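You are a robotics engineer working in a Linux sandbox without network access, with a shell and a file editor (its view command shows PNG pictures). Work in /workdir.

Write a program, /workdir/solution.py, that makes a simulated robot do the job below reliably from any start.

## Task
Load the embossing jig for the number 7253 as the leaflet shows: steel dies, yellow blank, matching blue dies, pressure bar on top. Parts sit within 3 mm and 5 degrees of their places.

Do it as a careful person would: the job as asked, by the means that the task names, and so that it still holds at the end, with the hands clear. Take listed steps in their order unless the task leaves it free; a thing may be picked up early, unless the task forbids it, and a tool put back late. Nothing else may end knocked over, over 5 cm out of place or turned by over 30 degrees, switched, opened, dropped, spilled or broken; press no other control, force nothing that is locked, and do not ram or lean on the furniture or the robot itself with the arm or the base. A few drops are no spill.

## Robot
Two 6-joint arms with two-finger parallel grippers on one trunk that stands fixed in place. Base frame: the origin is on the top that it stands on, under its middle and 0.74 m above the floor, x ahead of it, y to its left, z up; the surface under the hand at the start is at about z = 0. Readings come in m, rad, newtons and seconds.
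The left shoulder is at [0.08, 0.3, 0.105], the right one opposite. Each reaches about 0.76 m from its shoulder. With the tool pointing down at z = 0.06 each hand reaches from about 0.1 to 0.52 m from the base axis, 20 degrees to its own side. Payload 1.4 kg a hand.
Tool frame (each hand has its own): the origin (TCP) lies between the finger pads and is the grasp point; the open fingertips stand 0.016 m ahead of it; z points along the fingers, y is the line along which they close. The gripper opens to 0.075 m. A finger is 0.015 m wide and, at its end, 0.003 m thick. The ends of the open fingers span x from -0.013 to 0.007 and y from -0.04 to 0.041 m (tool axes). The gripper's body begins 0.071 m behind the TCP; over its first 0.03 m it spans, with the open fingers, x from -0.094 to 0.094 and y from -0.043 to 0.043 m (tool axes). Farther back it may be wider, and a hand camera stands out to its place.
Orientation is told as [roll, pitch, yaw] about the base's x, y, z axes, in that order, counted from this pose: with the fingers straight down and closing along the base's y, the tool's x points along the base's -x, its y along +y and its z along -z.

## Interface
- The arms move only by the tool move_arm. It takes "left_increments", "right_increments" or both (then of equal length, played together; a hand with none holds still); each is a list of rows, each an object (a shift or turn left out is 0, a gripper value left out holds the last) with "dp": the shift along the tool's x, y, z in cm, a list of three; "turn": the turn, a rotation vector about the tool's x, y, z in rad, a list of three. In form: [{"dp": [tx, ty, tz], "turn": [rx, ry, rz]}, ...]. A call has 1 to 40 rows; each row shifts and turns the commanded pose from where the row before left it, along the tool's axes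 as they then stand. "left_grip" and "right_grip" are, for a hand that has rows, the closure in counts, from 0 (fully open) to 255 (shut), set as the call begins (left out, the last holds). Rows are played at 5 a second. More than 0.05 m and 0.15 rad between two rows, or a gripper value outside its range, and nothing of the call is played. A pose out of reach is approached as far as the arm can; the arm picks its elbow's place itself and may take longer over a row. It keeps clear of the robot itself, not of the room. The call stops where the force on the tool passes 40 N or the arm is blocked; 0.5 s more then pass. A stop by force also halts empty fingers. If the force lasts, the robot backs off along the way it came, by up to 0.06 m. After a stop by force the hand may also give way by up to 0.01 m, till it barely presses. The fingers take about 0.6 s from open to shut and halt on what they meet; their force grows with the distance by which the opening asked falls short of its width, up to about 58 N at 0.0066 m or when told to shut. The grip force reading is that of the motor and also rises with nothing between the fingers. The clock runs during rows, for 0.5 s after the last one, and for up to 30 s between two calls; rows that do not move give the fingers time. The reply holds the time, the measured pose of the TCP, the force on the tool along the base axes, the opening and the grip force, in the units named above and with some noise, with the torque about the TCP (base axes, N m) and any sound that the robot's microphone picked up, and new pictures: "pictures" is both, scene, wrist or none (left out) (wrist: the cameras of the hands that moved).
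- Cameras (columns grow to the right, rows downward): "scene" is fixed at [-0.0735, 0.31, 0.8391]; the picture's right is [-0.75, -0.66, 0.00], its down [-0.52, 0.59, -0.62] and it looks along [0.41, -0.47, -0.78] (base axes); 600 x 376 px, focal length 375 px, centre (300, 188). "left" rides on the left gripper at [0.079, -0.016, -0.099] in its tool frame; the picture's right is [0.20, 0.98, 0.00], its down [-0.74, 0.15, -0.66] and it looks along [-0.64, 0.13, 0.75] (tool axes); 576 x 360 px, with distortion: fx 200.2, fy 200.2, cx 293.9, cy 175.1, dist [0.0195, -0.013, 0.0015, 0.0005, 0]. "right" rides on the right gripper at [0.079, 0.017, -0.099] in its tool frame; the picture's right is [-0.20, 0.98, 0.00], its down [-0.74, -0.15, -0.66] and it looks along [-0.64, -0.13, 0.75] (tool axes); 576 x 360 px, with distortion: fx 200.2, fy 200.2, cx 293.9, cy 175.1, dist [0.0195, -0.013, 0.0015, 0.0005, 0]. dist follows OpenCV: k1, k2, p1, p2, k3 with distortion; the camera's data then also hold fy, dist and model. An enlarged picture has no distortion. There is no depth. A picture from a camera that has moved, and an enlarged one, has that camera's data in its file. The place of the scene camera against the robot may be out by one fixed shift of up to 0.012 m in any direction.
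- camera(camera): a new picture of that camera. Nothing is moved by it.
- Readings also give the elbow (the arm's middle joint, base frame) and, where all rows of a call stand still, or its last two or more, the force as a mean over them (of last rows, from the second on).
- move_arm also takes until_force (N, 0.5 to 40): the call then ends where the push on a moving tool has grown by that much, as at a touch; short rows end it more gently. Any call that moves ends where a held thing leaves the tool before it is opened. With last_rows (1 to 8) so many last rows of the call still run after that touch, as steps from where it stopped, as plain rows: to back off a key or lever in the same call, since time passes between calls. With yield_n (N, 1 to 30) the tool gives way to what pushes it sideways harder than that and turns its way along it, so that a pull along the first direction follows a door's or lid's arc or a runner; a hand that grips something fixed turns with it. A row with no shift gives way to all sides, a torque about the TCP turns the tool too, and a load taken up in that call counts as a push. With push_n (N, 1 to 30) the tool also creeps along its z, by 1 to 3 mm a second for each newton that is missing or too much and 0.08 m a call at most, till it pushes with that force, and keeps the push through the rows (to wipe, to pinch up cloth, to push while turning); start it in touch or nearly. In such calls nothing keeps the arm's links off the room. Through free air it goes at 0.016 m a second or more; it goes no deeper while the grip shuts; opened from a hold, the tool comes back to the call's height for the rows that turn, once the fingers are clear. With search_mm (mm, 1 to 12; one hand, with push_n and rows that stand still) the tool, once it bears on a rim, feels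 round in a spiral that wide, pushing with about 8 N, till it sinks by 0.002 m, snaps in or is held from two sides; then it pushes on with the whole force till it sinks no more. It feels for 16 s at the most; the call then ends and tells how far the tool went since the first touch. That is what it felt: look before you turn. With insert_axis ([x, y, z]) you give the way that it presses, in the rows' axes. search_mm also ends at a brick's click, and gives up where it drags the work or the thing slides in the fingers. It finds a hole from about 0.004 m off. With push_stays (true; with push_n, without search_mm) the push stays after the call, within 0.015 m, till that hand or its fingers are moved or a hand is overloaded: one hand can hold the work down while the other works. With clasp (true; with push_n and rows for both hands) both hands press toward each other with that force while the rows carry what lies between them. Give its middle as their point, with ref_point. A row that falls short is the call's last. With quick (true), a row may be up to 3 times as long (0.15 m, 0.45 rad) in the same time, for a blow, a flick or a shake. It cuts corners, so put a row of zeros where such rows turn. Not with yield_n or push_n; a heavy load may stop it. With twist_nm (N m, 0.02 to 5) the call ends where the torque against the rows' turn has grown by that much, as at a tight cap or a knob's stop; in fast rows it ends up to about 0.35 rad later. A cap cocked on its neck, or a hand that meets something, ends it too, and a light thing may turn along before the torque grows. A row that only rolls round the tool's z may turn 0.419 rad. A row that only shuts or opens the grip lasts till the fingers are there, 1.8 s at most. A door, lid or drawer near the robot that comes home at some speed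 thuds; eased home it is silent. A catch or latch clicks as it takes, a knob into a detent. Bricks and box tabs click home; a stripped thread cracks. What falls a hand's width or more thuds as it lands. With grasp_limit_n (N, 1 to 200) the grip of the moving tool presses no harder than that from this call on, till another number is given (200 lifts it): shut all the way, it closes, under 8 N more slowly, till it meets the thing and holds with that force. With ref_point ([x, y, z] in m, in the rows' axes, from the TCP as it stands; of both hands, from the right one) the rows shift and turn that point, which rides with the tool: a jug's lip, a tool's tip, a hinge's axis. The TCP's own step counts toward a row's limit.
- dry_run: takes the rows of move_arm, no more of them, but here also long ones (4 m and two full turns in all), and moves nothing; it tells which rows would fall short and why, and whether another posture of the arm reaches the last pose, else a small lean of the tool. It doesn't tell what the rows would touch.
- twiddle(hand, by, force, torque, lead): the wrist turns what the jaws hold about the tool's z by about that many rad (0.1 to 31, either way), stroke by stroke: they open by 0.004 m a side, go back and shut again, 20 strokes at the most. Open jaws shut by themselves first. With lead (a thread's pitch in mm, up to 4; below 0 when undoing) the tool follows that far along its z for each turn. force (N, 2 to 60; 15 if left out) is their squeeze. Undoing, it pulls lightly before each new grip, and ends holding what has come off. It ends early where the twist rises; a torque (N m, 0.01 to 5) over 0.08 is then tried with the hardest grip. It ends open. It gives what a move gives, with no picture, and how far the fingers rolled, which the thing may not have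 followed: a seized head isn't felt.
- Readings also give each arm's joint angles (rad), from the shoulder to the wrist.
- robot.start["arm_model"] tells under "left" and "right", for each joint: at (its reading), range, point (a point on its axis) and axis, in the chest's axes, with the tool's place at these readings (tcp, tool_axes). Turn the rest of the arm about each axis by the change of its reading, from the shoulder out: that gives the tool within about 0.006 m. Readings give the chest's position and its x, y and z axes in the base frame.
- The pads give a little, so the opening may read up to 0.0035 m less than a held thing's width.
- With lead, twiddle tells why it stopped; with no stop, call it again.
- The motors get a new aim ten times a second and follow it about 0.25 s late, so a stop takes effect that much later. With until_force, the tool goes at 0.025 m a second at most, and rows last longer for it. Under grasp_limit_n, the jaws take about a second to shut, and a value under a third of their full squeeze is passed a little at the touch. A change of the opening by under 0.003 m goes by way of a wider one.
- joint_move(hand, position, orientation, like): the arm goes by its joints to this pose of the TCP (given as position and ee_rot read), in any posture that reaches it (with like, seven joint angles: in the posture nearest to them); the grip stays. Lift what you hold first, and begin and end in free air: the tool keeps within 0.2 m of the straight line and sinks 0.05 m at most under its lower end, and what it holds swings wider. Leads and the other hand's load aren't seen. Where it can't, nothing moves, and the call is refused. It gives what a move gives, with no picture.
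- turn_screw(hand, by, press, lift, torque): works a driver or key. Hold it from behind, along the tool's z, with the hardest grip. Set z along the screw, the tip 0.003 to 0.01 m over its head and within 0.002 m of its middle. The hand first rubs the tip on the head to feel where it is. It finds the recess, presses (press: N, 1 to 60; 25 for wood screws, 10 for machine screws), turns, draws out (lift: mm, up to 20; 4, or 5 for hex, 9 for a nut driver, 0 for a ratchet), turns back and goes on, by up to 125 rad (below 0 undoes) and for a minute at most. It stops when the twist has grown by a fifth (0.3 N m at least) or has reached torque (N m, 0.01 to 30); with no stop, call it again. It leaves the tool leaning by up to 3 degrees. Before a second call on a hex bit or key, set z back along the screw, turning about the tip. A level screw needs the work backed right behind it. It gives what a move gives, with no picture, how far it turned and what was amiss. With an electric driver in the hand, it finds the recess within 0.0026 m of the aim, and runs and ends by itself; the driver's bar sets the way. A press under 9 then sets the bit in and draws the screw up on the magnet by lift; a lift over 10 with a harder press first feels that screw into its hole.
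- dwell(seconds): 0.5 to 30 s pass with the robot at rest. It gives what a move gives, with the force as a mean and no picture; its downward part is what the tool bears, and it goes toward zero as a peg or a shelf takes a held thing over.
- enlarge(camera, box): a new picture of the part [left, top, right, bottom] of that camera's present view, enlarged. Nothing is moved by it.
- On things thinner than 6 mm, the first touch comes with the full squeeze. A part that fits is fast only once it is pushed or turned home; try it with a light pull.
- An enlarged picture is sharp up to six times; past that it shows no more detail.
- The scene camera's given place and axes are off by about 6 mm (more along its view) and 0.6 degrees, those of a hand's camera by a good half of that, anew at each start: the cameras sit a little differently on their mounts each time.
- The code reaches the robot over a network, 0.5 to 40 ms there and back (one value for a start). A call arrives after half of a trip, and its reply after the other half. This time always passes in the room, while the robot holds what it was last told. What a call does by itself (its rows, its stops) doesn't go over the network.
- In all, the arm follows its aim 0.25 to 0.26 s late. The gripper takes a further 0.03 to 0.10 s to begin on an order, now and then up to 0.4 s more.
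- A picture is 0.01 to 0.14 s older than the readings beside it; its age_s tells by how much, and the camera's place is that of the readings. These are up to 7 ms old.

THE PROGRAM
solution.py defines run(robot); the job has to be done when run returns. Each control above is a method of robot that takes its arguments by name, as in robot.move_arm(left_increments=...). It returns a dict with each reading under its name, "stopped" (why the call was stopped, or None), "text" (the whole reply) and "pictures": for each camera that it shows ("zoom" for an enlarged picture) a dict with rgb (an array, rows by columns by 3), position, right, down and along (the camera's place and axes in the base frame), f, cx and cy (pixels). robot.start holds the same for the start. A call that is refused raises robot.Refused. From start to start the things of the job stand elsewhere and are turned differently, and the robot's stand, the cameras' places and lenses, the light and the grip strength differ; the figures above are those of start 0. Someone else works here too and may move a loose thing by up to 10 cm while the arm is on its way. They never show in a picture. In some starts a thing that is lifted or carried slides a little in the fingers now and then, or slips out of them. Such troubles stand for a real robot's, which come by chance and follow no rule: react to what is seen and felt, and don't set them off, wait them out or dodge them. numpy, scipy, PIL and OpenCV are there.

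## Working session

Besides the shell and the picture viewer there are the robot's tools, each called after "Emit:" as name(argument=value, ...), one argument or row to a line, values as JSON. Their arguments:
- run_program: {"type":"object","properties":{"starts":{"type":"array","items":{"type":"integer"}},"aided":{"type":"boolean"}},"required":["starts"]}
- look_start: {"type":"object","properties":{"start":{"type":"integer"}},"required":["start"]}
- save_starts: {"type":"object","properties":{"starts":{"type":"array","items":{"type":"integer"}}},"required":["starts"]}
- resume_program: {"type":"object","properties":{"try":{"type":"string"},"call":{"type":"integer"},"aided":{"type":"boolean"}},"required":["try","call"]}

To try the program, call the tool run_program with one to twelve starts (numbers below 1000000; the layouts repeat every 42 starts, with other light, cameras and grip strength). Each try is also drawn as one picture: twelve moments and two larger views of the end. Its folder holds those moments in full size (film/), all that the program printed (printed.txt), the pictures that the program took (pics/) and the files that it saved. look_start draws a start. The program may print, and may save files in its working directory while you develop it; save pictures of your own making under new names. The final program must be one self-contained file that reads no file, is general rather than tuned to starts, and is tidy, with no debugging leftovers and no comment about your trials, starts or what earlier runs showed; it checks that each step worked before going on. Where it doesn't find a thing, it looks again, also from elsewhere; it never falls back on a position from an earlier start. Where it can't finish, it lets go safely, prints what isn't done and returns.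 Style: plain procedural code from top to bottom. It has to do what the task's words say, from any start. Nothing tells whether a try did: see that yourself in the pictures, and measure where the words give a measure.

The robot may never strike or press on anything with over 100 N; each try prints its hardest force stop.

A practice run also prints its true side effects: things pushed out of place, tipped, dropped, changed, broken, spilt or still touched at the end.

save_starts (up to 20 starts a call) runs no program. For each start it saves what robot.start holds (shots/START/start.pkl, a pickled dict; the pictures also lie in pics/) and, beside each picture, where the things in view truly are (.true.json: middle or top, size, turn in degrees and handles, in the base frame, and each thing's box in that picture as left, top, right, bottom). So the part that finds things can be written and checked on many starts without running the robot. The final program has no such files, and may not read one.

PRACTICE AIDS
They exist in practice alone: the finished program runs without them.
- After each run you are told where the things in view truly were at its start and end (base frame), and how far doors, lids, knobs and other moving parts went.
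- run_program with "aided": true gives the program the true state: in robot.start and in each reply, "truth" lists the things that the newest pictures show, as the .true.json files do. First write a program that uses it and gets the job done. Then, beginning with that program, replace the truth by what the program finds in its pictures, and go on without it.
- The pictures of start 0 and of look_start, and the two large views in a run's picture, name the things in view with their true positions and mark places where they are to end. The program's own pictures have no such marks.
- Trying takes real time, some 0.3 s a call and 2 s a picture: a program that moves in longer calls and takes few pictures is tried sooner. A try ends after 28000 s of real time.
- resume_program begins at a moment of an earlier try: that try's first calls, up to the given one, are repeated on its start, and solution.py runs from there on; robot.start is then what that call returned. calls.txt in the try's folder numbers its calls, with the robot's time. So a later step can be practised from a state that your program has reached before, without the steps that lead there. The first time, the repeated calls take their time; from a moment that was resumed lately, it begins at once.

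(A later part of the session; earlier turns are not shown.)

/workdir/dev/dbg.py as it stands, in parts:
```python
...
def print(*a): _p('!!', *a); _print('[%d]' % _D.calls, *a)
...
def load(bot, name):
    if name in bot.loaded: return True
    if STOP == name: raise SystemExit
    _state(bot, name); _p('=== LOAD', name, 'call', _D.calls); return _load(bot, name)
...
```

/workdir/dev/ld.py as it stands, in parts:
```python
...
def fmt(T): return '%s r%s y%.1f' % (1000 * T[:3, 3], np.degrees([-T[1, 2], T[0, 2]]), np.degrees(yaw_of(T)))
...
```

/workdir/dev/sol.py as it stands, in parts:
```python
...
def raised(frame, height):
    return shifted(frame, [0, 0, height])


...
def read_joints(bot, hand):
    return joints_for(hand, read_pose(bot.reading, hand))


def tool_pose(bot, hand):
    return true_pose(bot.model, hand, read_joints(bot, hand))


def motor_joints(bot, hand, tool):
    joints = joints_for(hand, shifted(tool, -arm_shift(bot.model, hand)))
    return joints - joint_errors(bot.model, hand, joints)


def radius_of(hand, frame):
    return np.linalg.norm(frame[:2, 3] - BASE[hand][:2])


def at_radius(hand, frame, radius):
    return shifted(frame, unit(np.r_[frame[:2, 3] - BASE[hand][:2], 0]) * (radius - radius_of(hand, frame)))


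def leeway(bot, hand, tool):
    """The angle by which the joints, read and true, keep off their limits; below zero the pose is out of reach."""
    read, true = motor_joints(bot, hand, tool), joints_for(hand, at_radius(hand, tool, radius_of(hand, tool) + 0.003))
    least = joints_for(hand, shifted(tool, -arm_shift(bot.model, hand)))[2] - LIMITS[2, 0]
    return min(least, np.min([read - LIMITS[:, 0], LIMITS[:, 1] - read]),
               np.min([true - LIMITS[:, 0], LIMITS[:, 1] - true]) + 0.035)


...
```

```bash
cd /workdir/dev; cat build.sh dbg.py opt.py opt2.py drop.py ld.py show.py z36.py ed.py; ls ../runs | tail -15
```

```text
#!/bin/bash
# build.sh [extra dev files]
cd /workdir/dev; cat src/[a-z]_*.py > sol.py; cat sol.py "$@" > ../solution.py


# ======================= development wrapper =======================
import pickle as _pk, time as _tm, traceback as _tb, os as _os, sys as _sys
np.set_printoptions(precision=1, suppress=True, linewidth=170)
BUDGET = 1500
_D = SimpleNamespace(calls=0, c0=0, n=0, bot=None, t0=_tm.time(), truth={}, log=[])
_print = print
def _p(*a):
    with open('dbg.txt', 'a') as f: _print('[%3d %4.0f]' % (_D.calls, _tm.time() - _D.t0), *a, file=f)
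def print(*a): _p('!!', *a); _print('[%d]' % _D.calls, *a)
def _fmt(T): return '%s r%s y%.1f' % (1000 * T[:3, 3], np.degrees([-T[1, 2], T[0, 2]]), np.degrees(yaw_of(T)))
class _R:
    def __init__(s, r): s.r = r; s.start = r.start; s.Refused = r.Refused
    def __getattr__(s, k):
        f = getattr(s.r, k)
        def g(**a):
            if _D.calls - _D.c0 > BUDGET: _p('BUDGET'); raise SystemExit
            _D.calls += 1; o = f(**a)
            if o.get('truth'): _D.last_truth = o['truth']
            if k == 'dry_run' and 'short' in o['text']: _p('dry', o['text'][:200])
            if k == 'move_arm' and ('sound' in o['text'] or 'short' in o['text'] or o['stopped']): _p('MOVE', o['stopped'], [l for l in o['text'].split('\n') if 'sound' in l or 'short' in l or 'stopped' in l])
            return o
        return g
_play = play
def play(bot, hand, rows, width=None, **o):
    try: _play(bot, hand, rows, width, **o)
    finally: _D.log.append(('move', dict(id=_D.calls, hand=hand, rows=len(rows), cmd=joints_for(hand, bot.arms[hand].command), q=read_joints(bot, hand), F=bot.reading[hand + '_contact_force'], w=opening(bot, hand), t=bot.reading['time_s'], by=_sys._getframe(2).f_code.co_name)))
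_anchor = anchor
def anchor(bot, hand):
    a = bot.arms[hand]; c, t = a.command, a.trim; _anchor(bot, hand); _p(' anchor', hand, 'REFUSED' if a.adrift else '', 1000 * (c - a.command)[:3, 3], np.degrees(t), _sys._getframe(2).f_code.co_name)
_look = look
def look(bot, camera, points=None):
    v = _look(bot, camera, points); v.id = _D.calls; v.camera = camera
    d = dict(vars(v)); d.pop('maps'); d['rgb'] = cv2.imencode('.jpg', v.rgb.astype(np.uint8), [cv2.IMWRITE_JPEG_QUALITY, 98, cv2.IMWRITE_JPEG_SAMPLING_FACTOR, cv2.IMWRITE_JPEG_SAMPLING_FACTOR_444])[1]; d['clear'] = cv2.imencode('.png', v.clear.astype(np.uint8))[1]
    d['truth'] = getattr(_D, 'last_truth', None); d['cast'] = bot.lenses[camera].cast.copy()
    if camera in HANDS: d.update(tool=tool_pose(bot, camera), q=read_joints(bot, camera), side=bot.arms[camera].side.copy(), width=opening(bot, camera))
    _D.log.append(('view', d)); return v
_fit = fit
def fit(views, name, guess, spread, doubt, riders={}, screens={}, pinned=False):
    f = _fit(views, name, guess, spread, doubt, riders, screens, pinned)
    _D.log.append(('fit', dict(views=[v.id for v in views], poses=[v.pose.copy() for v in views], name=name, guess=guess, spread=spread, doubt=doubt, riders=dict(riders), screens=dict(screens), pinned=pinned, pose=f.pose, quality=f.quality, by=[n for n in (_sys._getframe(i).f_code.co_name for i in (2, 3, 4, 5)) if n not in ('fit_thing', 'fit_around', '<listcomp>')][0], error=getattr(f, 'error', None))))
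    if VERBOSE > 1: _p('   fit', name, 'q%.2f' % f.quality, getattr(f, 'count', 0), _fmt(f.pose), 'moved', 1000 * (f.pose - guess)[:3, 3])
    return f
_KIND = {'steel': 'steel die', 'blue': 'nylon die', 'blank': 'plate blank', 'bar': 'pressure bar', 'jig': 'embossing jig'}
def _true(name, T):
    t = getattr(_D, 'last_truth', None)
    if isinstance(t, dict): t = t.get('things')
    c = [x for x in t or [] if x['name'] == _KIND[kind_of(name)]]
    if not c: return ''
    x = min(c, key=lambda x: np.linalg.norm(np.array(x['centre']) - T[:3, 3]))
    return 'TRUE[%d %d z%d y%d t%d]' % (1000 * x['centre'][0], 1000 * x['centre'][1], 1000 * x['foot_top_z'][0], x['yaw'], x['tilt'])
def _wrap(name, after):
    f = globals()[name]
    def g(*a, **k):
        r = f(*a, **k); after(r, *a, **k); return r
    globals()[name] = g
VERBOSE = 1
_wrap('find_mount', lambda r, b, h: _p('mount', h, 1000 * b.arms[h].mount[:3, 3]))
_wrap('calibrate', lambda r, b, h: _p('calib', h, np.degrees(b.model[11 * HANDS.index(h):][:8]), 1000 * arm_shift(b.model, h), _fmt(b.things['jig'])))
_wrap('choose_grasp', lambda r, b, n: r and _p('GRASP', n, r[0], 'cost %.1f span %.0f' % (r[1].cost, r[1].span * 1000), 'z-axis', 100 * r[1].tool[:3, 2], 'at', _fmt(b.things[n])))
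_wrap('choose_push', lambda r, b, n: r and _p('PUSH', n, r[0], 'z-axis', 100 * r[1][0][:3, 2], 'x', 100 * r[1][0][:3, 0], 'n', len(r[1]), 'shift', 1000 * r[2], 'at', _fmt(b.things[n])))
_wrap('see_held', lambda r, b, v=None, p=0: None if v is not None else _p(' held', 1000 * b.held.pose[:3, 3], 'n', np.round(100 * b.held.pose[:3, 2]), r, 'w%.1f' % (1000 * opening(b, b.held.hand))))
def _both(r, b, d=0, pinned=0):
    T = inverse(b.things['jig']) @ tool_pose(b, b.held.hand) @ b.held.pose
    s = min(slots(b.held.name), key=lambda s: np.linalg.norm(s[:2, :2] - T[:2, :2])); fs = [e for k, e in _D.log[-60:] if k == 'fit' and e['views'][0] >= _D.calls - 3]
    _p(' both z', 1000 * r, 'rel', _fmt(inverse(s) @ T), 'q', *['%.2f' % max(e['quality'] for e in fs if e['name'] == n) for n in ('jig', b.held.name)], 'Fz %.0f' % b.reading[b.held.hand + '_contact_force'][2], 'in', 1000 * b.held.pose[:3, 3], _true(b.held.name, tool_pose(b, b.held.hand) @ b.held.pose))
_wrap('see_both', _both)
_wrap('sight', lambda r, b, h, n, first=False: _p(' sight', _fmt(b.things[n]), _true(n, b.things[n]), 'tool', 1000 * (inverse(b.things[n]) @ tool_pose(b, h))[:3, 3], 'q%.2f' % _D.log[-1][1]['quality']))
_wrap('set_aside', lambda r, b: _p(' aside'))
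_wrap('sits', lambda r, b, h, n: r and _p('SEATED', n, _fmt(inverse(b.things['jig'] @ b.loaded[n]) @ max(_D.log[-2:], key=lambda e: e[1]['quality'])[1]['pose']), 'q%.2f' % _D.log[-1][1]['quality'], 'jig', _fmt(b.things['jig']), _true('jig', b.things['jig'])))
_wrap('search_near', lambda r, b, c, n, *a: _p(' NEAR', c, n, *((_fmt(b.things[n]), 'tilt %.0f' % np.degrees(tilt_of(b.things[n])), _true(n, b.things[n])) if n in b.things else ('none', _true(n, b.traces[n]))), 'q%.2f' % _D.log[-1][1]['quality']))
def _state(bot, tag):
    d = dict(vars(bot)); d['robot'] = None; d['reading'] = {k: v for k, v in bot.reading.items() if k != 'pictures'}; d['tried'] = []
    _pk.dump((d, _D.calls), open('state_%s.pkl' % tag.replace(' ', ''), 'wb'))
_wrap('new_bot', lambda r, x: setattr(_D, 'bot', r))
def _after_survey(r, b):
    for n, T in b.things.items(): _p('  thing', n, _fmt(T)) if VERBOSE > 0 else None
    _p('survey found', len(b.things)); cv2.imwrite('floor.png', np.clip(obstacles(b, [], 0) * 2500, 0, 255).astype(np.uint8).T[::-1, ::-1])
_wrap('survey', _after_survey)
_load = load
def load(bot, name):
    if name in bot.loaded: return True
    if STOP == name: raise SystemExit
    _state(bot, name); _p('=== LOAD', name, 'call', _D.calls); return _load(bot, name)
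_run = run
RESUME = None; STOP = None
def run(robot):
    global new_bot, survey
    robot = _R(robot); _D.t0 = _tm.time()
    if RESUME:
        d, _D.calls = _pk.load(open(RESUME, 'rb')); bot = SimpleNamespace(**d); bot.robot = robot; _D.bot = bot; _D.c0 = _D.calls
        new_bot = lambda r: bot; survey = lambda b: True
    try: _run(robot)
    except SystemExit: pass
    except Exception: print(_tb.format_exc())
    _p('end'); _state(_D.bot, 'end'); _pk.dump(_D.log, open('log.pkl', 'wb'))
_wrap('choose_drag', lambda r, b, n: _p('DRAG', n, *((r[0], 1000 * r[1].tool[:3, 3], 'shift', 1000 * r[2]) if r else ('none',)), 'at', _fmt(b.things[n]), 'gap %.0f' % (1000 * gap_to_jig(b, n, b.things[n]))))
VERBOSE=1; STOP=None; BUDGET=1800
VERBOSE=1; STOP='blue 7'; BUDGET=200; RESUME='/workdir/dev/st_48.pkl'

_rng = np.random.default_rng(); _DROP = {'blank': 1, 'bar': 1, **{n: 1 for n in _rng.choice([n for n in ORDER if ' ' in n], 2, replace=False)}}
_travel = travel
def travel(bot, hand, goal, width=None):
    h = bot.held
    if not (h and _DROP.get(h.name)): return _travel(bot, hand, goal, width)
    path = way_to(bot, hand, goal, width)
    if path is None: return _travel(bot, hand, goal, width)
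    _DROP[h.name] -= 1; path = thinned(path, 0.016); k = min(int(_rng.integers(5, 20)), len(path) - 3)
    move(bot, hand, path[:k], width, step=0.04, rest=0, free=False)
    move(bot, hand, path[k:k + 3], h.span + 0.01, step=0.04, free=False)
    _p('DROP', h.name, _fmt(tool_pose(bot, hand) @ h.pose)); grip(bot, hand, 0.0); bot.arms[hand].adrift = True
    raise Trouble('test drop')
import pickle, cv2, numpy as np, sol
from sol import *
np.set_printoptions(precision=1, suppress=True, linewidth=170)
def fmt(T): return '%s r%s y%.1f' % (1000 * T[:3, 3], np.degrees([-T[1, 2], T[0, 2]]), np.degrees(yaw_of(T)))
def load_log(path):
    L=pickle.load(open(path,'rb'))
    return {d['id']:d for k,d in L if k=='view'}, [d for k,d in L if k=='fit']
def view(d, pose_=None):
    rgb=cv2.imdecode(d['rgb'],1)
    v=make_view(dict(rgb=rgb,f=d['f'],cx=d['centre'][0],cy=d['centre'][1]), d['pose'] if pose_ is None else pose_, d['cast'].copy())
    v.clear=cv2.imdecode(d['clear'],0).astype(np.float32); v.id=d['id']
    return v
def draw(v,name=None,frame=None,riders={},scale=1,mask=True,screens={}):
    im=cv2.resize(v.rgb[...,::-1].astype(np.uint8),None,fx=scale,fy=scale,interpolation=cv2.INTER_CUBIC)
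    if mask:
        c=cv2.findContours((cv2.resize(v.clear,None,fx=scale,fy=scale)<0.5).astype(np.uint8),cv2.RETR_LIST,cv2.CHAIN_APPROX_SIMPLE)[0]
        cv2.drawContours(im,c,-1,(255,0,255),1)
    if name:
        for piece,where in {name:frame,**{p:frame@s for p,s in riders.items()}}.items():
            for pts,t,n,col,rule in edges(piece,where,v.pose[:3,3],piece!=name):
                if not len(pts): continue
                for p in project(v,apply(where,pts)):
                    if abs(p).max()<1e4: cv2.circle(im,(int(p[0]*scale*16-8),int(p[1]*scale*16-8)),12,{'rim':(0,0,255),'foot':(0,255,255),'crease':(255,255,0),'hole':(0,255,0),'pin':(255,0,255)}[rule],-1,cv2.LINE_AA,4)
    return im
def remask(v,d):
    v.clear=np.ones_like(v.clear); v.clear[:3], v.clear[-3:], v.clear[:, :3], v.clear[:, -3:] = 0, 0, 0, 0
    if 'tool' in d: cover_hand(v, v.pose@inverse(d['pose'])@d['tool'], d['width'])
    return v
from ld import *
from mont import mont
import sys
# show.py cols scale run:start:view[:name] ...
ims=[];lab=[];cache={}
for a in sys.argv[3:]:
    r,s,i,*n=a.split(':')
    if (r,s) not in cache: cache[r,s]=load_log(f'../runs/{r}_start{s}/log.pkl')
    V,F=cache[r,s]; i=int(i)
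    while i not in V: i-=1
    fs=[f for f in F if i in f['views'] and (not n or f['name'].startswith(n[0]))]
    v=view(V[i]); sc=float(sys.argv[2])
    if fs:
        last=[f for f in fs if f['name']==fs[-1]['name'] and f['by']==fs[-1]['by']]
        f=max(last,key=lambda f:f['quality']) if last[-1]['by']!='identify' else last[-1]
        v.pose=f['poses'][f['views'].index(i)]
        ims.append(draw(v,f['name'],f['pose'],f['riders'],scale=sc)); lab.append(f"{r}:{s}:{i} {f['name']} q{f['quality']:.2f} {f['by']}")
    else: ims.append(draw(v,scale=sc)); lab.append(f'{r}:{s}:{i}')
mont(ims,'o1.png',int(sys.argv[1]),1,lab)
from ld import *
import time
for s in (44,48):
    d,c=pickle.load(open(f'st_{s}.pkl','rb')); bot=SimpleNamespace(**d)
    print(c, fmt(bot.things['blank']), gap_to_jig(bot,'blank',bot.things['blank']))
    t=time.time(); r=choose_drag(bot,'blank'); print(r[0], fmt(r[1].tool), 1000*r[2], time.time()-t, gap_to_jig(bot,'blank',shifted(bot.things['blank'],r[2])))
    v=viewpoint(bot,r[0],'blank',r[1]); print('view',fmt(v),np.degrees(joints_for(r[0],v)),leeway(bot,r[0],v), np.degrees(joints_for(r[0],bot.things['blank']@r[1].tool)))
    t=time.time(); print(way_to(bot,r[0],v,OPEN) is not None, time.time()-t)
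def sub(p,*pairs):
    s=open('/workdir/dev/'+p).read()
    for a,b in zip(pairs[::2],pairs[1::2]):
        assert a in s,(p,a)
        s=s.replace(a,b)
    open('/workdir/dev/'+p,'w').write(s)
def cut(p,a,b,new):
    s=open('/workdir/dev/'+p).read(); i=s.index(a); j=s.index(b,i) if b else len(s)
    open('/workdir/dev/'+p,'w').write(s[:i]+new+s[j:])
037_start44
038_start48
039_start48
040_start53
040_start54
040_start55
040_start56
040_start57
040_start58
040_start59
040_start60
040_start61
040_start62
040_start63
040_start64
```

```bash
cd /workdir/runs; grep -n "slipped" 040_start62/dbg.txt | head -3; n=$(grep -n "slipped" 040_start62/dbg.txt | tail -1 | cut -d: -f1); sed -n "$((n-6)),$((n+12))p" 040_start62/dbg.txt | cut -c1-260; echo; tail -n 5 040_start62/dbg.txt | cut -c1-260; for s in 53 55 56 61 63 64; do echo "== $s"; tail -n 8 040_start$s/dbg.txt | cut -c1-220; done
```

```text
25:[120  205] !! The steel 7 has slipped out of the fingers.
83:[318  491] !! The steel 5 has slipped out of the fingers.
127:[472  686] !! The blank has slipped out of the fingers.
[541  762] SEATED blank [0.7 0.4 0.9] r[ 0.1 -0.5] y-0.2 q0.99 jig [347.2 -30.8   4.8] r[-0.2 -0.1] y-89.8 TRUE[345 -30 z0 y-90 t0]
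[541  762] === LOAD blue 7 call 541
[542  763] GRASP blue 7 right cost 5.0 span 32 z-axis [ 19.5 -34.2 -91.9] at [ 175.4 -278.8    0. ] r[0. 0.] y-113.3
[544  767]  sight [ 179.  -275.5    1.7] r[-0.  0.] y-113.0 TRUE[181 -276 z0 y-113 t0] tool [ 1.8 -1.  58.8] q0.96
[549  770]  sight [ 179.4 -274.8    1.7] r[-0.  0.] y-112.9 TRUE[181 -276 z0 y-113 t0] tool [-0.9  1.5 38.9] q0.93
[554  773]  sight [ 179.5 -275.     1.5] r[-0.  0.] y-113.0 TRUE[181 -276 z0 y-113 t0] tool [-2.6  1.  22.1] q0.91
[557  777] !! The blue 7 has slipped out of the fingers.
[561  790]  NEAR right blue 7 [ 176.  -285.9    2.1] r[-0.5  1.3] y-119.9 tilt 1 TRUE[178 -287 z0 y-120 t0] q0.56
[562  792] MOVE None ['right hand out of reach, approached as far as the arm can: row 1 (row 1: joint 4 at its end (1 is at the shoulder); short by 0.008 m and 0.0 rad)']
[562  792] !! The right arm has not got to its goal.
[563  793]  anchor right  [-0.5  0.6 72.5] [  0.1  -0.9 -10.7  11.7   0.   -0.2] lift
[564  794] MOVE None ['right hand out of reach, approached as far as the arm can: row 1 (row 1: joint 4 at its end (1 is at the shoulder); short by 0.007 m and 0.0 rad)']
[564  794] !! The right arm has not got to its goal.
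[565  795]  anchor right  [ 1.5  0.9 70.4] [  0.2  -0.6 -10.6  11.2  -0.   -0. ] lift
[566  795] MOVE None ['right hand out of reach, approached as far as the arm can: row 1 (row 1: joint 4 at its end (1 is at the shoulder); short by 0.008 m and 0.017 rad)']
[566  795] !! The right arm has not got to its goal.
[567  797]  anchor right  [ 1.7  0.4 70.5] [  0.   -0.7 -10.6  11.2   0.   -0. ] lift
[568  797] MOVE None ['right hand out of reach, approached as far as the arm can: row 1 (row 1: joint 4 at its end (1 is at the shoulder); short by 0.008 m and 0.0 rad)']
[568  797] !! The right arm has not got to its goal.

[595  821]  anchor right  [ 1.4  0.2 70.6] [  0.   -0.6 -10.6  11.2   0.   -0. ] lift
[596  821] MOVE None ['right hand out of reach, approached as far as the arm can: row 1 (row 1: joint 4 at its end (1 is at the shoulder); short by 0.008 m and 0.0 rad)']
[596  821] !! The right arm has not got to its goal.
[596  821] !! Not done: blue 7, blue 2, blue 5, blue 3, bar.
[596  821] end
== 53
[724  894]  anchor right  [-14.4 -13.1 -48.2] [ 0.3  2.4  1.   3.1 -2.3  0.5] lower
[725  895] !! The right arm has not got to its goal.
[726  896]  anchor right  [ -7.8  -5.8 -22.8] [ 0.2  1.4 -0.3  1.9 -1.1  0.1] lift
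[727  898] GRASP blank right cost 13.5 span 45 z-axis [ -0.  -69.5 -71.9] at [503.8 178.7   4.4] r[22.  24.8] y137.4
[729  902] !! The blank does not lie where it was seen.
[731  904]  anchor right  [ 0.9  1.7 11.4] [ 0.1 -0.3 -0.9  0.3 -0.3 -0. ] travel
[733  907] !! Not done: blank, blue 7, blue 2, blue 5, blue 3, bar.
[733  907] end
== 55
[660  789] GRASP blank left cost 3.5 span 45 z-axis [  9.8 -34.2 -93.5] at [414.5  48.5   8. ] r[-0.4 26.7] y-0.7
[662  791]  sight [415.9  49.9  10.7] r[-0.5 27.9] y0.5 TRUE[414 48 z0 y-90 t29] tool [-85.3 115.5  32.5] q0.98
[664  794]  sight [414.7  50.5   9.6] r[-0.4 28.4] y-0.0 TRUE[414 48 z0 y-90 t29] tool [-32.4  75.4  26.8] q1.00
[665  794] MOVE None ['left hand out of reach, approached as far as the arm can: row 2 (row 2: joint 4 at its end (1 is at the shoulder); short by 0.007 m and 0.0 rad)']
[665  794] !! The left arm has not got to its goal.
[666  795]  anchor left  [ 21.4 -17.7  -3.6] [ -0.6   7.5 -13.1   6.   -0.5   0.2] lift
[669  802] !! Not done: blank, blue 7, blue 2, blue 5, blue 3, bar.
[669  802] end
== 56
[879 1075] GRASP blank left cost 2.4 span 45 z-axis [-10.3 -17.4 -97.9] at [420.   80.    7.2] r[  2.6 -24.2] y5.9
[881 1077]  sight [418.5  78.9   9. ] r[  2.5 -24.1] y5.6 TRUE[417 77 z0 y-85 t25] tool [33.3 83.9 69.3] q0.95
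[883 1080]  sight [418.4  78.3   9.2] r[  2.4 -24.2] y5.6 TRUE[417 77 z0 y-85 t25] tool [ 2.9 52.4 46.2] q0.80
[887 1085] MOVE stopped in row 3 (left hand): the force on the tool passed its limit at 40 N (the readings are from after the stop); the commanded pose is now the measured one ['stopped in row 3 (left hand): the force on
[887 1085] !! The left arm was stopped: stopped in row 3 (left hand): the force on the tool passed its limit at 40 n (the readings are from after the stop); the commanded pose is now the measured one.
[888 1086]  anchor left  [-10.9   8.3 -26.9] [ 0.1  1.6  0.5  0.4 -0.3 -0.2] lift
[891 1093] !! Not done: blank, blue 7, blue 2, blue 5, blue 3, bar.
[891 1093] end
== 61
[885 1260] !! The bar does not lie where it was seen.
[889 1268] GRASP bar right cost 3.5 span 18 z-axis [-10.5   0.  -99.5] at [ 284.8 -235.2    0. ] r[0. 0.] y175.5
[891 1272] !! The bar does not lie where it was seen.
[897 1287] GRASP bar left cost 2.8 span 18 z-axis [  0.   46.9 -88.3] at [ 285.7 -212.7   -0. ] r[ 0. -0.] y176.2
[898 1288]  anchor left  [-1.8  4.   0.1] [ 0.9  0.2 -0.3 -0.6 -0.2 -0.8] travel
[901 1299] !! The bar does not lie where it was seen.
[904 1313] !! Not done: bar.
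[904 1313] end
== 63
[1757 2260]  both z [82.9 80. ] rel [-1.4 -0.2 34.5] r[0.7 0.9] y-0.3 q 0.92 1.00 Fz -3 in [ 1.7 -2.1 18.5] TRUE[322 207 z85 y28 t1]
[1764 2265]  both z [73.9 73.2] rel [-0.6  1.7 26.5] r[0.2 0.3] y0.2 q 0.93 1.00 Fz -4 in [ 0.6 -2.1 18.7] TRUE[324 207 z78 y28 t0]
[1771 2273]  both z [67.2 66. ] rel [-0.1  0.4 19.6] r[ 0.3 -0.1] y-0.1 q 0.95 1.00 Fz 4 in [ 0.5 -2.1 18.6] TRUE[323 206 z71 y28 t0]
[1778 2279]  both z [72.9 73.7] rel [-1.3  0.3 26.3] r[-0.2  0.1] y0.0 q 0.94 1.00 Fz -3 in [-0.8 -2.  19.1] TRUE[321 206 z77 y28 t0]
[1785 2286]  both z [66.9 66. ] rel [-0.4  1.2 19.5] r[ 0.2 -0.1] y0.1 q 0.95 0.99 Fz 3 in [-0.8 -2.1 18.9] TRUE[322 206 z71 y28 t0]
[1793 2292]  both z [73.3 75. ] rel [ 0.2 -2.9 27.1] r[-0.4 -0.1] y0.0 q 0.91 0.99 Fz -3 in [-1.5 -2.  19.2] TRUE[318 203 z78 y28 t1]
[1801 2300] BUDGET
[1801 2300] end
== 64
[1023 1640] DRAG bar right [-24.4   3.7   7. ] shift [-24.7  24.7   0. ] at [292.2 -21.5  13.5] r[ -1.5 -57.3] y-12.9 gap 1
[1025 1644]  sight [295.7 -26.9   9.8] r[ -1.4 -57.3] y-12.8 TRUE[283 -26 z0 y-91 t90] tool [-98.7 103.3  12.3] q0.99
[1038 1667] DRAG bar none at [289.2   2.1   0. ] r[0. 0.] y178.7 gap -4
[1043 1686] !! No hand can take the bar where it lies.
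[1044 1687] GRASP bar left cost 4.4 span 18 z-axis [-20.5  17.4 -96.3] at [285.3 -44.   -0. ] r[-0.  0.] y178.6
[1046 1694] !! The bar does not lie where it was seen.
[1049 1707] !! Not done: bar.
[1049 1707] end
```

```bash
cd /workdir/dev; cp ../runs/040_start62/state_end.pkl st_62.pkl; for s in 53 55 56 61 63 64; do cp ../runs/040_start$s/state_end.pkl st_$s.pkl; done; ./build.sh dbg.py opt.py; cat > z37.py <<'E'
from ld import *
d,c=pickle.load(open('st_62.pkl','rb')); bot=SimpleNamespace(**d)
h='right'; T=tool_pose(bot,h); print(c, fmt(T), np.degrees(read_joints(bot,h)), radius_of(h,T), leeway(bot,h,T))
for dz in (0,0.007,0.028,0.05,0.07):
    print(dz,[round(leeway(bot,h,at_radius(h,raised(T,dz),radius_of(h,T)+p)),2) for p in (-0.04,-0.02,0,0.02,0.04,0.06,0.1)], np.degrees(motor_joints(bot,h,raised(T,dz))))
E
python z37.py; sed -n '/^\[55[4-9]/,/^\[563/p' ../runs/040_start62/dbg.txt | cut -c1-200; python - <<'E'
import pickle, numpy as np
np.set_printoptions(precision=1, suppress=True, linewidth=170)
L=pickle.load(open('/workdir/runs/040_start62/log.pkl','rb'))
for k,d in L:
    if k=='move' and 552<d['id']<566: print(d['id'],d['by'],d['rows'],np.degrees(d['cmd']),np.degrees(d['q']),d['w'])
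E
```

```text
596 [ 183.6 -272.5  108.3] r[  2.7 -21.9] y153.0 [  4.2  -3.  118.1  87.5  -0.  -25.8] 0.12660683368167738 0.008036117619825589
0 [np.float64(-0.01), np.float64(0.0), np.float64(0.01), np.float64(0.01), np.float64(0.0), np.float64(-0.01), np.float64(-0.04)] [  4.2  -3.  118.1  87.5  -0.  -25.8]
0.007 [np.float64(-0.04), np.float64(-0.03), np.float64(-0.02), np.float64(-0.02), np.float64(-0.02), np.float64(-0.03), np.float64(-0.07)] [  4.2  -3.3 116.8  89.2  -0.  -25.8]
0.028 [np.float64(-0.13), np.float64(-0.11), np.float64(-0.11), np.float64(-0.1), np.float64(-0.11), np.float64(-0.12), np.float64(-0.15)] [  4.2  -3.9 112.5  94.   -0.  -25.8]
0.05 [np.float64(-0.22), np.float64(-0.2), np.float64(-0.19), np.float64(-0.19), np.float64(-0.19), np.float64(-0.2), np.float64(-0.24)] [  4.2  -4.1 107.7  99.   -0.  -25.8]
0.07 [np.float64(-0.29), np.float64(-0.28), np.float64(-0.27), np.float64(-0.27), np.float64(-0.27), np.float64(-0.28), np.float64(-0.32)] [  4.2  -3.9 103.  103.6  -0.  -25.8]
[554  773]  sight [ 179.5 -275.     1.5] r[-0.  0.] y-113.0 TRUE[181 -276 z0 y-113 t0] tool [-2.6  1.  22.1] q0.91
[557  777] !! The blue 7 has slipped out of the fingers.
[561  790]  NEAR right blue 7 [ 176.  -285.9    2.1] r[-0.5  1.3] y-119.9 tilt 1 TRUE[178 -287 z0 y-120 t0] q0.56
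[562  792] MOVE None ['right hand out of reach, approached as far as the arm can: row 1 (row 1: joint 4 at its end (1 is at the shoulder); short by 0.008 m and 0.0 rad)']
[562  792] !! The right arm has not got to its goal.
[563  793]  anchor right  [-0.5  0.6 72.5] [  0.1  -0.9 -10.7  11.7   0.   -0.2] lift
553 lower 2 [  4.3   4.6 132.4  66.5   0.1 -26.1] [  4.1   4.5 131.7  67.1  -0.  -25.8] 0.0452
555 pick 5 [  4.3   4.6 132.4  66.5   0.1 -26.1] [  4.    4.5 131.7  67.    0.  -25.7] 0.0314
556 lift 8 [  4.2   0.6 127.7  73.9   0.2 -26. ] [  4.1   1.2 128.   73.6  -0.  -25.7] 0.0
557 check_hold 5 [  4.2   0.6 127.7  73.9   0.2 -26. ] [  4.2   1.1 127.9  73.7  -0.  -25.7] 0.0391
558 lift 11 [  4.4  -3.8 117.5  88.3   0.2 -26. ] [  4.4  -2.9 118.3  87.4   0.  -25.9] 0.0391
562 lift 11 [  4.4  -3.8 102.5 104.1   0.2 -26.1] [  4.4  -3.  118.2  87.4   0.1 -25.8] 0.0391
564 lift 11 [  4.3  -3.5 102.6 103.6   0.2 -25.8] [  4.1  -3.  118.2  87.4   0.1 -25.8] 0.0391
```

```bash
cd /workdir/runs; sed -n '/LOAD bar/,$p' 040_start61/dbg.txt | cut -c1-200 | head -30; echo; sed -n '/LOAD bar/,$p' 040_start64/dbg.txt | cut -c1-200 | head -60
```

```text
[746 1047] === LOAD bar call 746
[747 1047] GRASP bar right cost 0.4 span 18 z-axis [ -0.  -17.4 -98.5] at [ 335.4 -206.4    0. ] r[ 0. -0.] y164.5
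[749 1053]  sight [ 335.3 -207.7   -2.3] r[0. 0.] y164.2 TRUE[332 -207 z0 y75 t0] tool [  1.2 103.3  91.3] q0.88
[751 1055]  sight [ 335.3 -206.2   -2.4] r[0. 0.] y164.5 TRUE[332 -207 z0 y75 t0] tool [-1.3  1.  53.5] q1.00
[756 1059]  sight [ 335.7 -205.6   -2.3] r[0. 0.] y164.5 TRUE[332 -207 z0 y75 t0] tool [ 0.4 -0.1 36. ] q1.00
[761 1063]  sight [ 335.1 -206.6   -1.8] r[0. 0.] y164.4 TRUE[332 -207 z0 y75 t0] tool [-0.5 -1.7 19.2] q0.99
[766 1070]  held [ 5.1 -0.3 17.6] n [-18.   0. -98.] True w18.0
[768 1074] DROP bar [ 213.6 -206.7   95. ] r[ 0.8 -1.1] y178.1
[769 1075] !! Test drop.
[770 1076] !! The bar has slipped out of the fingers.
[773 1079]  anchor right  [-2.1 -0.3  1.5] [-0.  -0.8 -0.7  0.5 -0.2 -0. ] travel
[796 1123] GRASP bar right cost 1.5 span 18 z-axis [   0.    0. -100.] at [ 282.  -171.4    0. ] r[0. 0.] y175.7
[798 1128] !! The bar does not lie where it was seen.
[802 1132] GRASP bar right cost 3.2 span 18 z-axis [  0.   17.4 -98.5] at [ 287.8 -187.4    0. ] r[-0. -0.] y175.8
[804 1134] !! The bar does not lie where it was seen.
[809 1139] GRASP bar right cost 1.5 span 18 z-axis [ -0.  -34.2 -94. ] at [ 283.4 -229.2    0. ] r[-0. -0.] y175.8
[811 1142] !! The bar does not lie where it was seen.
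[815 1147] GRASP bar right cost 4.0 span 18 z-axis [  0.   34.2 -94. ] at [ 283.3 -231.5    0. ] r[-0. -0.] y175.6
[817 1150] !! The bar does not lie where it was seen.
[822 1156] GRASP bar right cost 0.4 span 18 z-axis [ -0.  -17.4 -98.5] at [ 281.4 -243.4    0. ] r[-0. -0.] y175.8
[824 1159] !! The bar does not lie where it was seen.
[828 1164] GRASP bar right cost 1.5 span 18 z-axis [   0.    0. -100.] at [ 284.4 -231.5    0. ] r[-0.  0.] y175.5
[830 1166] !! The bar does not lie where it was seen.
[834 1171] GRASP bar right cost 2.8 span 18 z-axis [ -0.  -46.9 -88.3] at [ 284.2 -230.1    0. ] r[0. 0.] y175.8
[836 1173] !! The bar does not lie where it was seen.
[840 1178] GRASP bar right cost 3.2 span 18 z-axis [  0.   17.4 -98.5] at [ 281.8 -233.8    0. ] r[-0.  0.] y175.5
[842 1181] !! The bar does not lie where it was seen.
[846 1187] GRASP bar right cost 1.5 span 18 z-axis [ -0.  -34.2 -94. ] at [ 282.5 -232.5    0. ] r[-0.  0.] y175.8
[848 1190] !! The bar does not lie where it was seen.
[852 1196] GRASP bar right cost 2.4 span 18 z-axis [-10.3 -17.4 -97.9] at [ 282.9 -232.5    0. ] r[-0.  0.] y175.4

[727  990] === LOAD bar call 727
[728  991] GRASP bar right cost 0.4 span 18 z-axis [ -0.  -17.4 -98.5] at [ 467.5 -186.9    0. ] r[0. 0.] y165.1
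[730  996]  sight [ 473.8 -182.5   -2.8] r[0. 0.] y165.1 TRUE[470 -178 z0 y-105 t0] tool [  7.2 110.   90.7] q0.88
[731  997]  anchor right  [ 1.1 -1.6  6.8] [-0.2 -0.2 -1.   0.7  0.2 -0. ] travel
[733  999]  sight [ 473.4 -181.6   -2.5] r[ 0. -0.] y165.4 TRUE[470 -178 z0 y-105 t0] tool [-1.3  0.7 55.8] q1.00
[738 1003]  sight [ 473.2 -182.    -2.9] r[0. 0.] y165.5 TRUE[470 -178 z0 y-105 t0] tool [-0.1 -0.8 37.1] q1.00
[743 1007]  sight [ 473.5 -181.7   -3. ] r[0. 0.] y165.3 TRUE[470 -178 z0 y-105 t0] tool [ 0.4  0.  18.8] q1.00
[748 1013]  held [ 2.1 -0.2 18.7] n [-17.  -0. -98.] True w17.6
[750 1019] DROP bar [347.1 -29.   88.5] r[-0.1  0.4] y-179.8
[751 1020] !! Test drop.
[752 1021] !! The bar has slipped out of the fingers.
[754 1023] DRAG bar left [-0.  43.7 29.4] shift [-73.9  30.6   0. ] at [331.8  95.2   0. ] r[-0. -0.] y0.3 gap -44
[755 1024]  anchor right  [-0.7  0.4  2.5] [ 0.2 -0.3 -0.9  0.3  0.1 -0. ] travel
[759 1039] !! The bar does not lie where it was seen.
[767 1053]  NEAR right bar [323.9 -25.6  72.9] r[-0.1 57.3] y-43.4 tilt 88 TRUE[328 -30 z52 y-90 t90] q0.41
[770 1058] GRASP bar left cost 0.4 span 14 z-axis [ 98.5 -17.4  -0. ] at [323.9 -25.6  72.9] r[-0.1 57.3] y-43.4
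[772 1066]  sight [325.  -22.7  63.9] r[-0.2 57.3] y-147.0 TRUE[328 -30 z52 y-90 t90] tool [-90.  110.5   6.8] q0.84
[774 1069]  sight [324.6 -25.5  61.5] r[-0.2 57.3] y-115.4 TRUE[328 -30 z52 y-90 t90] tool [-48.7   1.7   7.5] q0.94
[777 1071]  sight [324.6 -27.7  60.8] r[-0.1 57.3] y-134.0 TRUE[328 -30 z52 y-90 t90] tool [-42.6   1.    7.2] q0.93
[785 1077]  sight [324.7 -28.3  60.7] r[-0.1 57.3] y-148.2 TRUE[328 -30 z52 y-90 t90] tool [-10.7   0.4   6.7] q0.85
[790 1091]  held [ 1.1 -6.9  8.8] n [ -0. 100.   0.] True w13.8
[795 1103]  held [-5.6 -9.5  0.4] n [  0. 100.  -0.] True w13.8
[796 1104]  anchor left  [ 6.3 -4.  22.7] [-0.2 -1.5 -0.4 -1.3  2.7 -0.6] lower
[804 1118]  aside
[808 1125] GRASP bar right cost 0.4 span 18 z-axis [  0.   17.4 -98.5] at [262.9 -30.    0. ] r[0. 0.] y0.3
[810 1131] !! The bar does not lie where it was seen.
[814 1138]  NEAR right bar [281.9 -27.7  10.9] r[ 1.2 57.3] y-6.6 tilt 90 TRUE[283 -27 z0 y-91 t90] q0.75
[814 1139] DRAG bar none at [281.9 -27.7  10.9] r[ 1.2 57.3] y-6.6 gap -2
[815 1140] GRASP bar right cost 5.5 span 14 z-axis [91.9 34.2 19.5] at [281.9 -27.7  10.9] r[ 1.2 57.3] y-6.6
[817 1142]  sight [282.5 -26.6   9.4] r[ 1.3 57.3] y-49.6 TRUE[283 -27 z0 y-91 t90] tool [ -81.9 -121.    13.4] q0.98
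[819 1145]  sight [280.6 -25.8  12.3] r[ 1.3 57.3] y-43.8 TRUE[283 -27 z0 y-91 t90] tool [-41.9  -0.9   8.7] q0.88
[821 1146]  sight [280.8 -28.5  10. ] r[ 0.9 57.3] y-51.3 TRUE[283 -27 z0 y-91 t90] tool [-40.9   1.1   5.7] q0.94
[828 1157]  anchor right  [ -0.6  -0.7 -18. ] [-0.   1.2  1.2 -2.5  0.2  0.1] lower
[830 1162]  sight [280.9 -29.9   9.7] r[ 1.1 57.3] y-52.7 TRUE[283 -27 z0 y-91 t90] tool [-23.9   0.4   5. ] q0.99
[833 1169]  anchor right  [ -1.1  -4.  -24.1] [-0.3  2.5  1.  -1.8  0.3  0.3] lower
[836 1176]  sight [281.1 -30.    8.8] r[ 1.2 57.3] y-52.9 TRUE[283 -27 z0 y-91 t90] tool [-23.9   0.    5.2] q0.97
[837 1178]  anchor right  [ -1.3  -3.9 -27.1] [-0.2  2.3  1.4 -2.5  0.2  0.1] lower
[841 1188]  sight [280.9 -30.6   8.4] r[ 1.2 57.3] y-52.2 TRUE[283 -27 z0 y-91 t90] tool [-23.9   0.9   5.3] q0.98
[841 1188] !! The fingers have not got down beside the bar.
[842 1191]  anchor right  [ -1.1  -5.4 -31.4] [-0.4  3.2  1.2 -2.2  0.4  0.2] lift
[848 1205]  NEAR right bar [296.1 -28.3   9. ] r[ -1.4 -57.3] y99.6 tilt 90 TRUE[283 -27 z0 y-91 t90] q0.20
[848 1205] !! No hand can take the bar where it lies.
[848 1206] DRAG bar none at [296.1 -28.3   9. ] r[ -1.4 -57.3] y99.6 gap -2
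[849 1207] GRASP bar right cost 8.5 span 14 z-axis [ 94.  -34.2  -0. ] at [296.1 -28.3   9. ] r[ -1.4 -57.3] y99.6
[851 1212]  sight [295.9 -27.    8.2] r[ -1.2 -57.3] y105.4 TRUE[283 -27 z0 y-91 t90] tool [-80.8 124.1   6.5] q0.99
[853 1216]  sight [295.2 -28.    8.9] r[ -1.  -57.3] y105.5 TRUE[283 -27 z0 y-91 t90] tool [-47.9  -0.1   4.9] q1.00
[856 1219]  sight [294.8 -24.6   8. ] r[ -0.9 -57.3] y106.3 TRUE[283 -27 z0 y-91 t90] tool [-44.1   4.5   6.9] q0.99
[863 1235]  anchor right  [ -1.8   0.4 -22.3] [ 0.2  1.7  1.4 -2.8  0.2 -0.1] lower
[865 1241]  sight [295.2 -23.    6.8] r[ -1.  -57.3] y106.5 TRUE[283 -27 z0 y-91 t90] tool [-29.    2.9   7.2] q0.98
[868 1253]  anchor right  [ -0.9   0.3 -26.2] [ 0.   2.6  1.2 -2.8  0.1  0.3] lower
[871 1265]  sight [294.3 -27.1   6.8] r[ -0.9 -57.3] y106.4 TRUE[283 -27 z0 y-91 t90] tool [-27.8  -1.9   7. ] q0.98
[872 1268]  anchor right  [ -1.3   0.6 -30. ] [ 0.1  2.6  1.6 -3.4  0.1  0.3] lower
[877 1288]  sight [295.  -25.9   5.4] r[ -1.  -57.3] y105.9 TRUE[283 -27 z0 y-91 t90] tool [-28.5   0.7   7.1] q0.99
[877 1288] !! The fingers have not got down beside the bar.
[878 1291]  anchor right  [ -5.   -7.9 -39.7] [-0.1  3.6  2.4 -2.9  0.   0.6] lift
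[879 1295] DRAG bar right [-24.4  83.7   7. ] shift [-32.3  13.4   0. ] at [295.  -25.9   5.4] r[ -1.  -57.3] y105.9 gap -0
[881 1299]  sight [296.3 -28.7   9.9] r[ -1.3 -57.3] y105.8 TRUE[283 -27 z0 y-91 t90] tool [-91.2 105.4   8.8] q1.00
[896 1329]  NEAR right bar [287.  -32.8  41.4] r[ -1.2 -55.8] y-2.6 tilt 103 TRUE[283 -27 z0 y-91 t90] q0.68
[897 1330] GRASP bar right cost 0.4 span 14 z-axis [ 98.5 -17.4  -0. ] at [287.  -32.8  41.4] r[ -1.2 -55.8] y-2.6
[899 1333]  sight [290.8 -39.4  40.3] r[ -1.4 -56.1] y0.4 TRUE[283 -27 z0 y-91 t90] tool [-79.8  96.   -5. ] q0.76
```

```bash
cd /workdir/runs; sed -n '/LOAD bar/,$p' 040_start63/dbg.txt | grep -v " both z" | cut -c1-190 | head -70
```

```text
[1074 1492] === LOAD bar call 1074
[1075 1492] GRASP bar left cost 0.4 span 18 z-axis [ -0.  -17.4 -98.5] at [402.3   1.7   0. ] r[0. 0.] y108.9
[1077 1498]  sight [420.2  -5.9  -3. ] r[0. 0.] y108.1 TRUE[408 -10 z0 y-163 t0] tool [ 11.9 118.7  93.8] q0.97
[1079 1502]  sight [420.4  -4.6  -3. ] r[0. 0.] y108.0 TRUE[408 -10 z0 y-163 t0] tool [-2.6 -0.6 55.7] q1.00
[1083 1505]  sight [421.7  -3.8  -2.4] r[0. 0.] y108.1 TRUE[408 -10 z0 y-163 t0] tool [ 0.1  1.3 36.2] q0.99
[1088 1510]  sight [421.1  -3.6  -2.4] r[0. 0.] y108.2 TRUE[408 -10 z0 y-163 t0] tool [-0.2 -1.6 23.4] q1.00
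[1090 1512]  sight [419.5  -4.   -2.3] r[0. 0.] y108.1 TRUE[408 -10 z0 y-163 t0] tool [-0.9 -3.1 20.1] q1.00
[1092 1514]  sight [419.4  -5.1  -2. ] r[0. 0.] y107.9 TRUE[408 -10 z0 y-163 t0] tool [-0.7 -2.5 20.1] q1.00
[1097 1521]  held [ 5.1 -1.7 18.7] n [-19.   0. -98.] True w17.5
[1099 1527] DROP bar [346.  190.   94.8] r[ 0.  -0.6] y117.7
[1100 1529] !! Test drop.
[1101 1531] !! The bar has slipped out of the fingers.
[1104 1534]  anchor left  [-1.8  1.6  1.8] [ 0.  -0.6 -0.6  0.3 -0.   0.2] travel
[1108 1548] !! No hand can take the bar where it lies.
[1115 1568]  NEAR left bar [377.2 147.9   0. ] r[ 0. -0.] y114.0 tilt 0 TRUE[369 138 z0 y-156 t0] q0.57
[1116 1569] GRASP bar left cost 7.4 span 18 z-axis [ -0.  -17.4 -98.5] at [377.2 147.9   0. ] r[ 0. -0.] y114.0
[1118 1574]  sight [378.8 143.   -3. ] r[-0. -0.] y114.2 TRUE[369 138 z0 y-156 t0] tool [  4.4 105.4  95.3] q0.96
[1120 1578]  sight [376.4 144.   -1.2] r[-0. -0.] y114.3 TRUE[369 138 z0 y-156 t0] tool [-2.2 -1.6 55.1] q0.99
[1125 1583]  sight [375.5 144.1  -0.8] r[-0. -0.] y114.4 TRUE[369 138 z0 y-156 t0] tool [ 0.5 -1.2 38.8] q1.00
[1130 1587]  sight [373.3 142.7   0.1] r[-0. -0.] y114.2 TRUE[369 138 z0 y-156 t0] tool [-0.4 -3.2 21.7] q1.00
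[1132 1592] MOVE stopped in row 5 (left hand): the held thing left the tool; the commanded pose is now the measured one ['stopped in row 5 (left hand): the held thing left the tool; the comm
[1132 1592] !! The left arm was stopped: stopped in row 5 (left hand): the held thing left the tool; the commanded pose is now the measured one.
[1133 1593] !! The bar has slipped out of the fingers.
[1134 1594]  anchor left  [-0.4  2.  19.3] [ 0.2  0.3 -0.1 -0.  -0.2  0.1] lift
[1137 1599] DRAG bar left [-0.   3.7 29.4] shift [  7.7 -18.5   0. ] at [373.2 144.9   0. ] r[-0. -0.] y114.7 gap 7
[1139 1602]  sight [377.6 146.9  -3. ] r[-0. -0.] y114.8 TRUE[367 141 z0 y-156 t0] tool [  0.  113.2 104.3] q0.87
[1153 1626] DRAG bar left [-0.   3.7 29.4] shift [  7.7 -18.5   0. ] at [374.1 146.    0. ] r[ 0. -0.] y114.9 gap 7
[1155 1629]  sight [377.3 146.6  -2.8] r[ 0. -0.] y114.8 TRUE[367 141 z0 y-156 t0] tool [ -1.5 111.4 103.9] q0.86
[1170 1653] GRASP bar left cost 8.5 span 18 z-axis [   0.    0. -100.] at [375.1 146.1   0. ] r[-0. -0.] y115.0
[1172 1657]  sight [375.7 146.   -4.5] r[-0. -0.] y114.8 TRUE[367 141 z0 y-156 t0] tool [-0.4 89.7 96.5] q0.90
[1174 1661]  sight [374.2 147.3  -2.3] r[-0. -0.] y114.9 TRUE[367 141 z0 y-156 t0] tool [-1.9 -1.6 58.2] q0.97
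[1179 1665]  sight [374.3 147.9  -2.3] r[-0. -0.] y115.0 TRUE[367 141 z0 y-156 t0] tool [ 0.4 -1.4 37.4] q0.99
[1183 1670]  sight [373.4 147.4  -1.9] r[-0. -0.] y114.9 TRUE[367 141 z0 y-156 t0] tool [ 0.3 -2.7 22. ] q1.00
[1185 1674] MOVE stopped in row 5 (left hand): the held thing left the tool; the commanded pose is now the measured one ['stopped in row 5 (left hand): the held thing left the tool; the comm
[1185 1674] !! The left arm was stopped: stopped in row 5 (left hand): the held thing left the tool; the commanded pose is now the measured one.
[1186 1676] !! The bar has slipped out of the fingers.
[1187 1676]  anchor left  [ 0.1  4.5 22.4] [ 0.2  0.3 -0.1 -0.1  0.  -0.2] lift
[1191 1683] DRAG bar left [-0.   3.7 29.4] shift [ -0. -35.   0.] at [372.1 150.8   0. ] r[-0.  0.] y115.1 gap 2
[1193 1686]  sight [374.5 151.4  -2.1] r[-0.  0.] y115.1 TRUE[364 146 z0 y-155 t0] tool [  0.7 111.6 103. ] q0.87
[1206 1708] DRAG bar left [-0.   3.7 29.4] shift [ -0. -35.   0.] at [372.5 151.    0. ] r[-0. -0.] y115.3 gap 2
[1208 1711]  sight [374.6 151.2  -2.2] r[-0. -0.] y115.0 TRUE[364 146 z0 y-155 t0] tool [ -1.3 109.9 103.1] q0.78
[1223 1734] GRASP bar left cost 7.4 span 18 z-axis [ -0.  -17.4 -98.5] at [372.7 151.3   0. ] r[ 0. -0.] y115.2
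[1225 1738]  sight [373.2 150.7  -2.4] r[ 0. -0.] y115.1 TRUE[364 146 z0 y-155 t0] tool [  0.9 104.7  94.7] q0.78
[1227 1741]  sight [370.8 151.7  -1.3] r[ 0. -0.] y115.0 TRUE[364 146 z0 y-155 t0] tool [-2.1 -0.8 57.3] q1.00
[1232 1746]  sight [370.3 151.7  -0.8] r[ 0. -0.] y115.1 TRUE[364 146 z0 y-155 t0] tool [-0.8 -1.4 40. ] q1.00
[1237 1750]  sight [368.6 150.8   0.2] r[ 0. -0.] y115.0 TRUE[364 146 z0 y-155 t0] tool [-0.1 -2.8 22.1] q1.00
[1239 1755] MOVE stopped in row 6 (left hand): the held thing left the tool; the commanded pose is now the measured one ['stopped in row 6 (left hand): the held thing left the tool; the comm
[1239 1755] !! The left arm was stopped: stopped in row 6 (left hand): the held thing left the tool; the commanded pose is now the measured one.
[1240 1756] !! The bar has slipped out of the fingers.
[1241 1757]  anchor left  [-1.8  2.5 17.7] [ 0.   0.1  0.1 -0.3  0.   0.1] lift
[1244 1762] DRAG bar left [-0.   3.7 29.4] shift [ -0. -35.   0.] at [367.5 154.4   0. ] r[0. 0.] y114.5 gap -5
[1246 1765]  sight [370.9 155.3  -1.5] r[0. 0.] y114.6 TRUE[361 150 z0 y-156 t0] tool [  0.2 110.8 103.5] q0.87
[1260 1780] DRAG bar left [-0.   3.7 29.4] shift [ -0. -35.   0.] at [369. 155.   0.] r[-0.  0.] y114.8 gap -4
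[1262 1782]  sight [371.6 155.4  -2.3] r[-0. -0.] y114.6 TRUE[361 150 z0 y-156 t0] tool [  0.8 112.9 102.1] q0.88
[1277 1794] GRASP bar left cost 4.4 span 18 z-axis [ 20.5 -17.4 -96.3] at [368.8 154.7   0. ] r[-0.  0.] y114.9
[1279 1796]  sight [368.7 154.8  -0.9] r[-0.  0.] y114.7 TRUE[361 150 z0 y-156 t0] tool [  0.7 104.7  89.9] q0.79
[1281 1798]  sight [367.1 154.8  -0.8] r[-0.  0.] y114.8 TRUE[361 150 z0 y-156 t0] tool [-2.7 -0.8 57.4] q0.99
[1287 1802]  sight [366.1 153.6  -0.4] r[-0.  0.] y114.7 TRUE[361 150 z0 y-156 t0] tool [-0.5 -1.8 36. ] q0.98
[1292 1804]  sight [365.3 153.1  -0.4] r[-0.  0.] y114.6 TRUE[361 150 z0 y-156 t0] tool [-1.8 -1.8 19.6] q0.97
[1297 1808]  held [ 7.  -0.6 23.2] n [-18.  -0. -98.] True w17.5
[1298 1809]  anchor left  [ 1.6 -1.6 17.1] [-0.  -1.1 -0.6  0.9  0.  -0.1] travel
[1436 1927] !! The bar does not find its way over the pins.
[1439 1929]  held [-0.2 -2.8 17.6] n [-25.   0. -97.] True w17.5
[1440 1930]  anchor left  [ 5.5 -2.1 15. ] [ 0.  -1.2 -1.  -0.2 -0.2 -0.3] travel
[1575 2076] !! The bar does not find its way over the pins.
[1578 2078]  held [-11.8  -2.   25.2] n [-39.   0. -92.] True w17.5
[1579 2078]  anchor left  [ 9.  -2.3 16.5] [ 0.  -1.  -1.3 -0.7  0.5 -0.2] travel
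[1713 2217] !! The bar does not find its way over the pins.
[1716 2219]  held [-1.4 -2.  21.8] n [-50.   0. -86.] True w17.5
[1718 2222]  anchor left  [11.4 -1.3 17.3] [ 0.  -0.8 -1.4 -1.1  1.3 -0.2] travel
```

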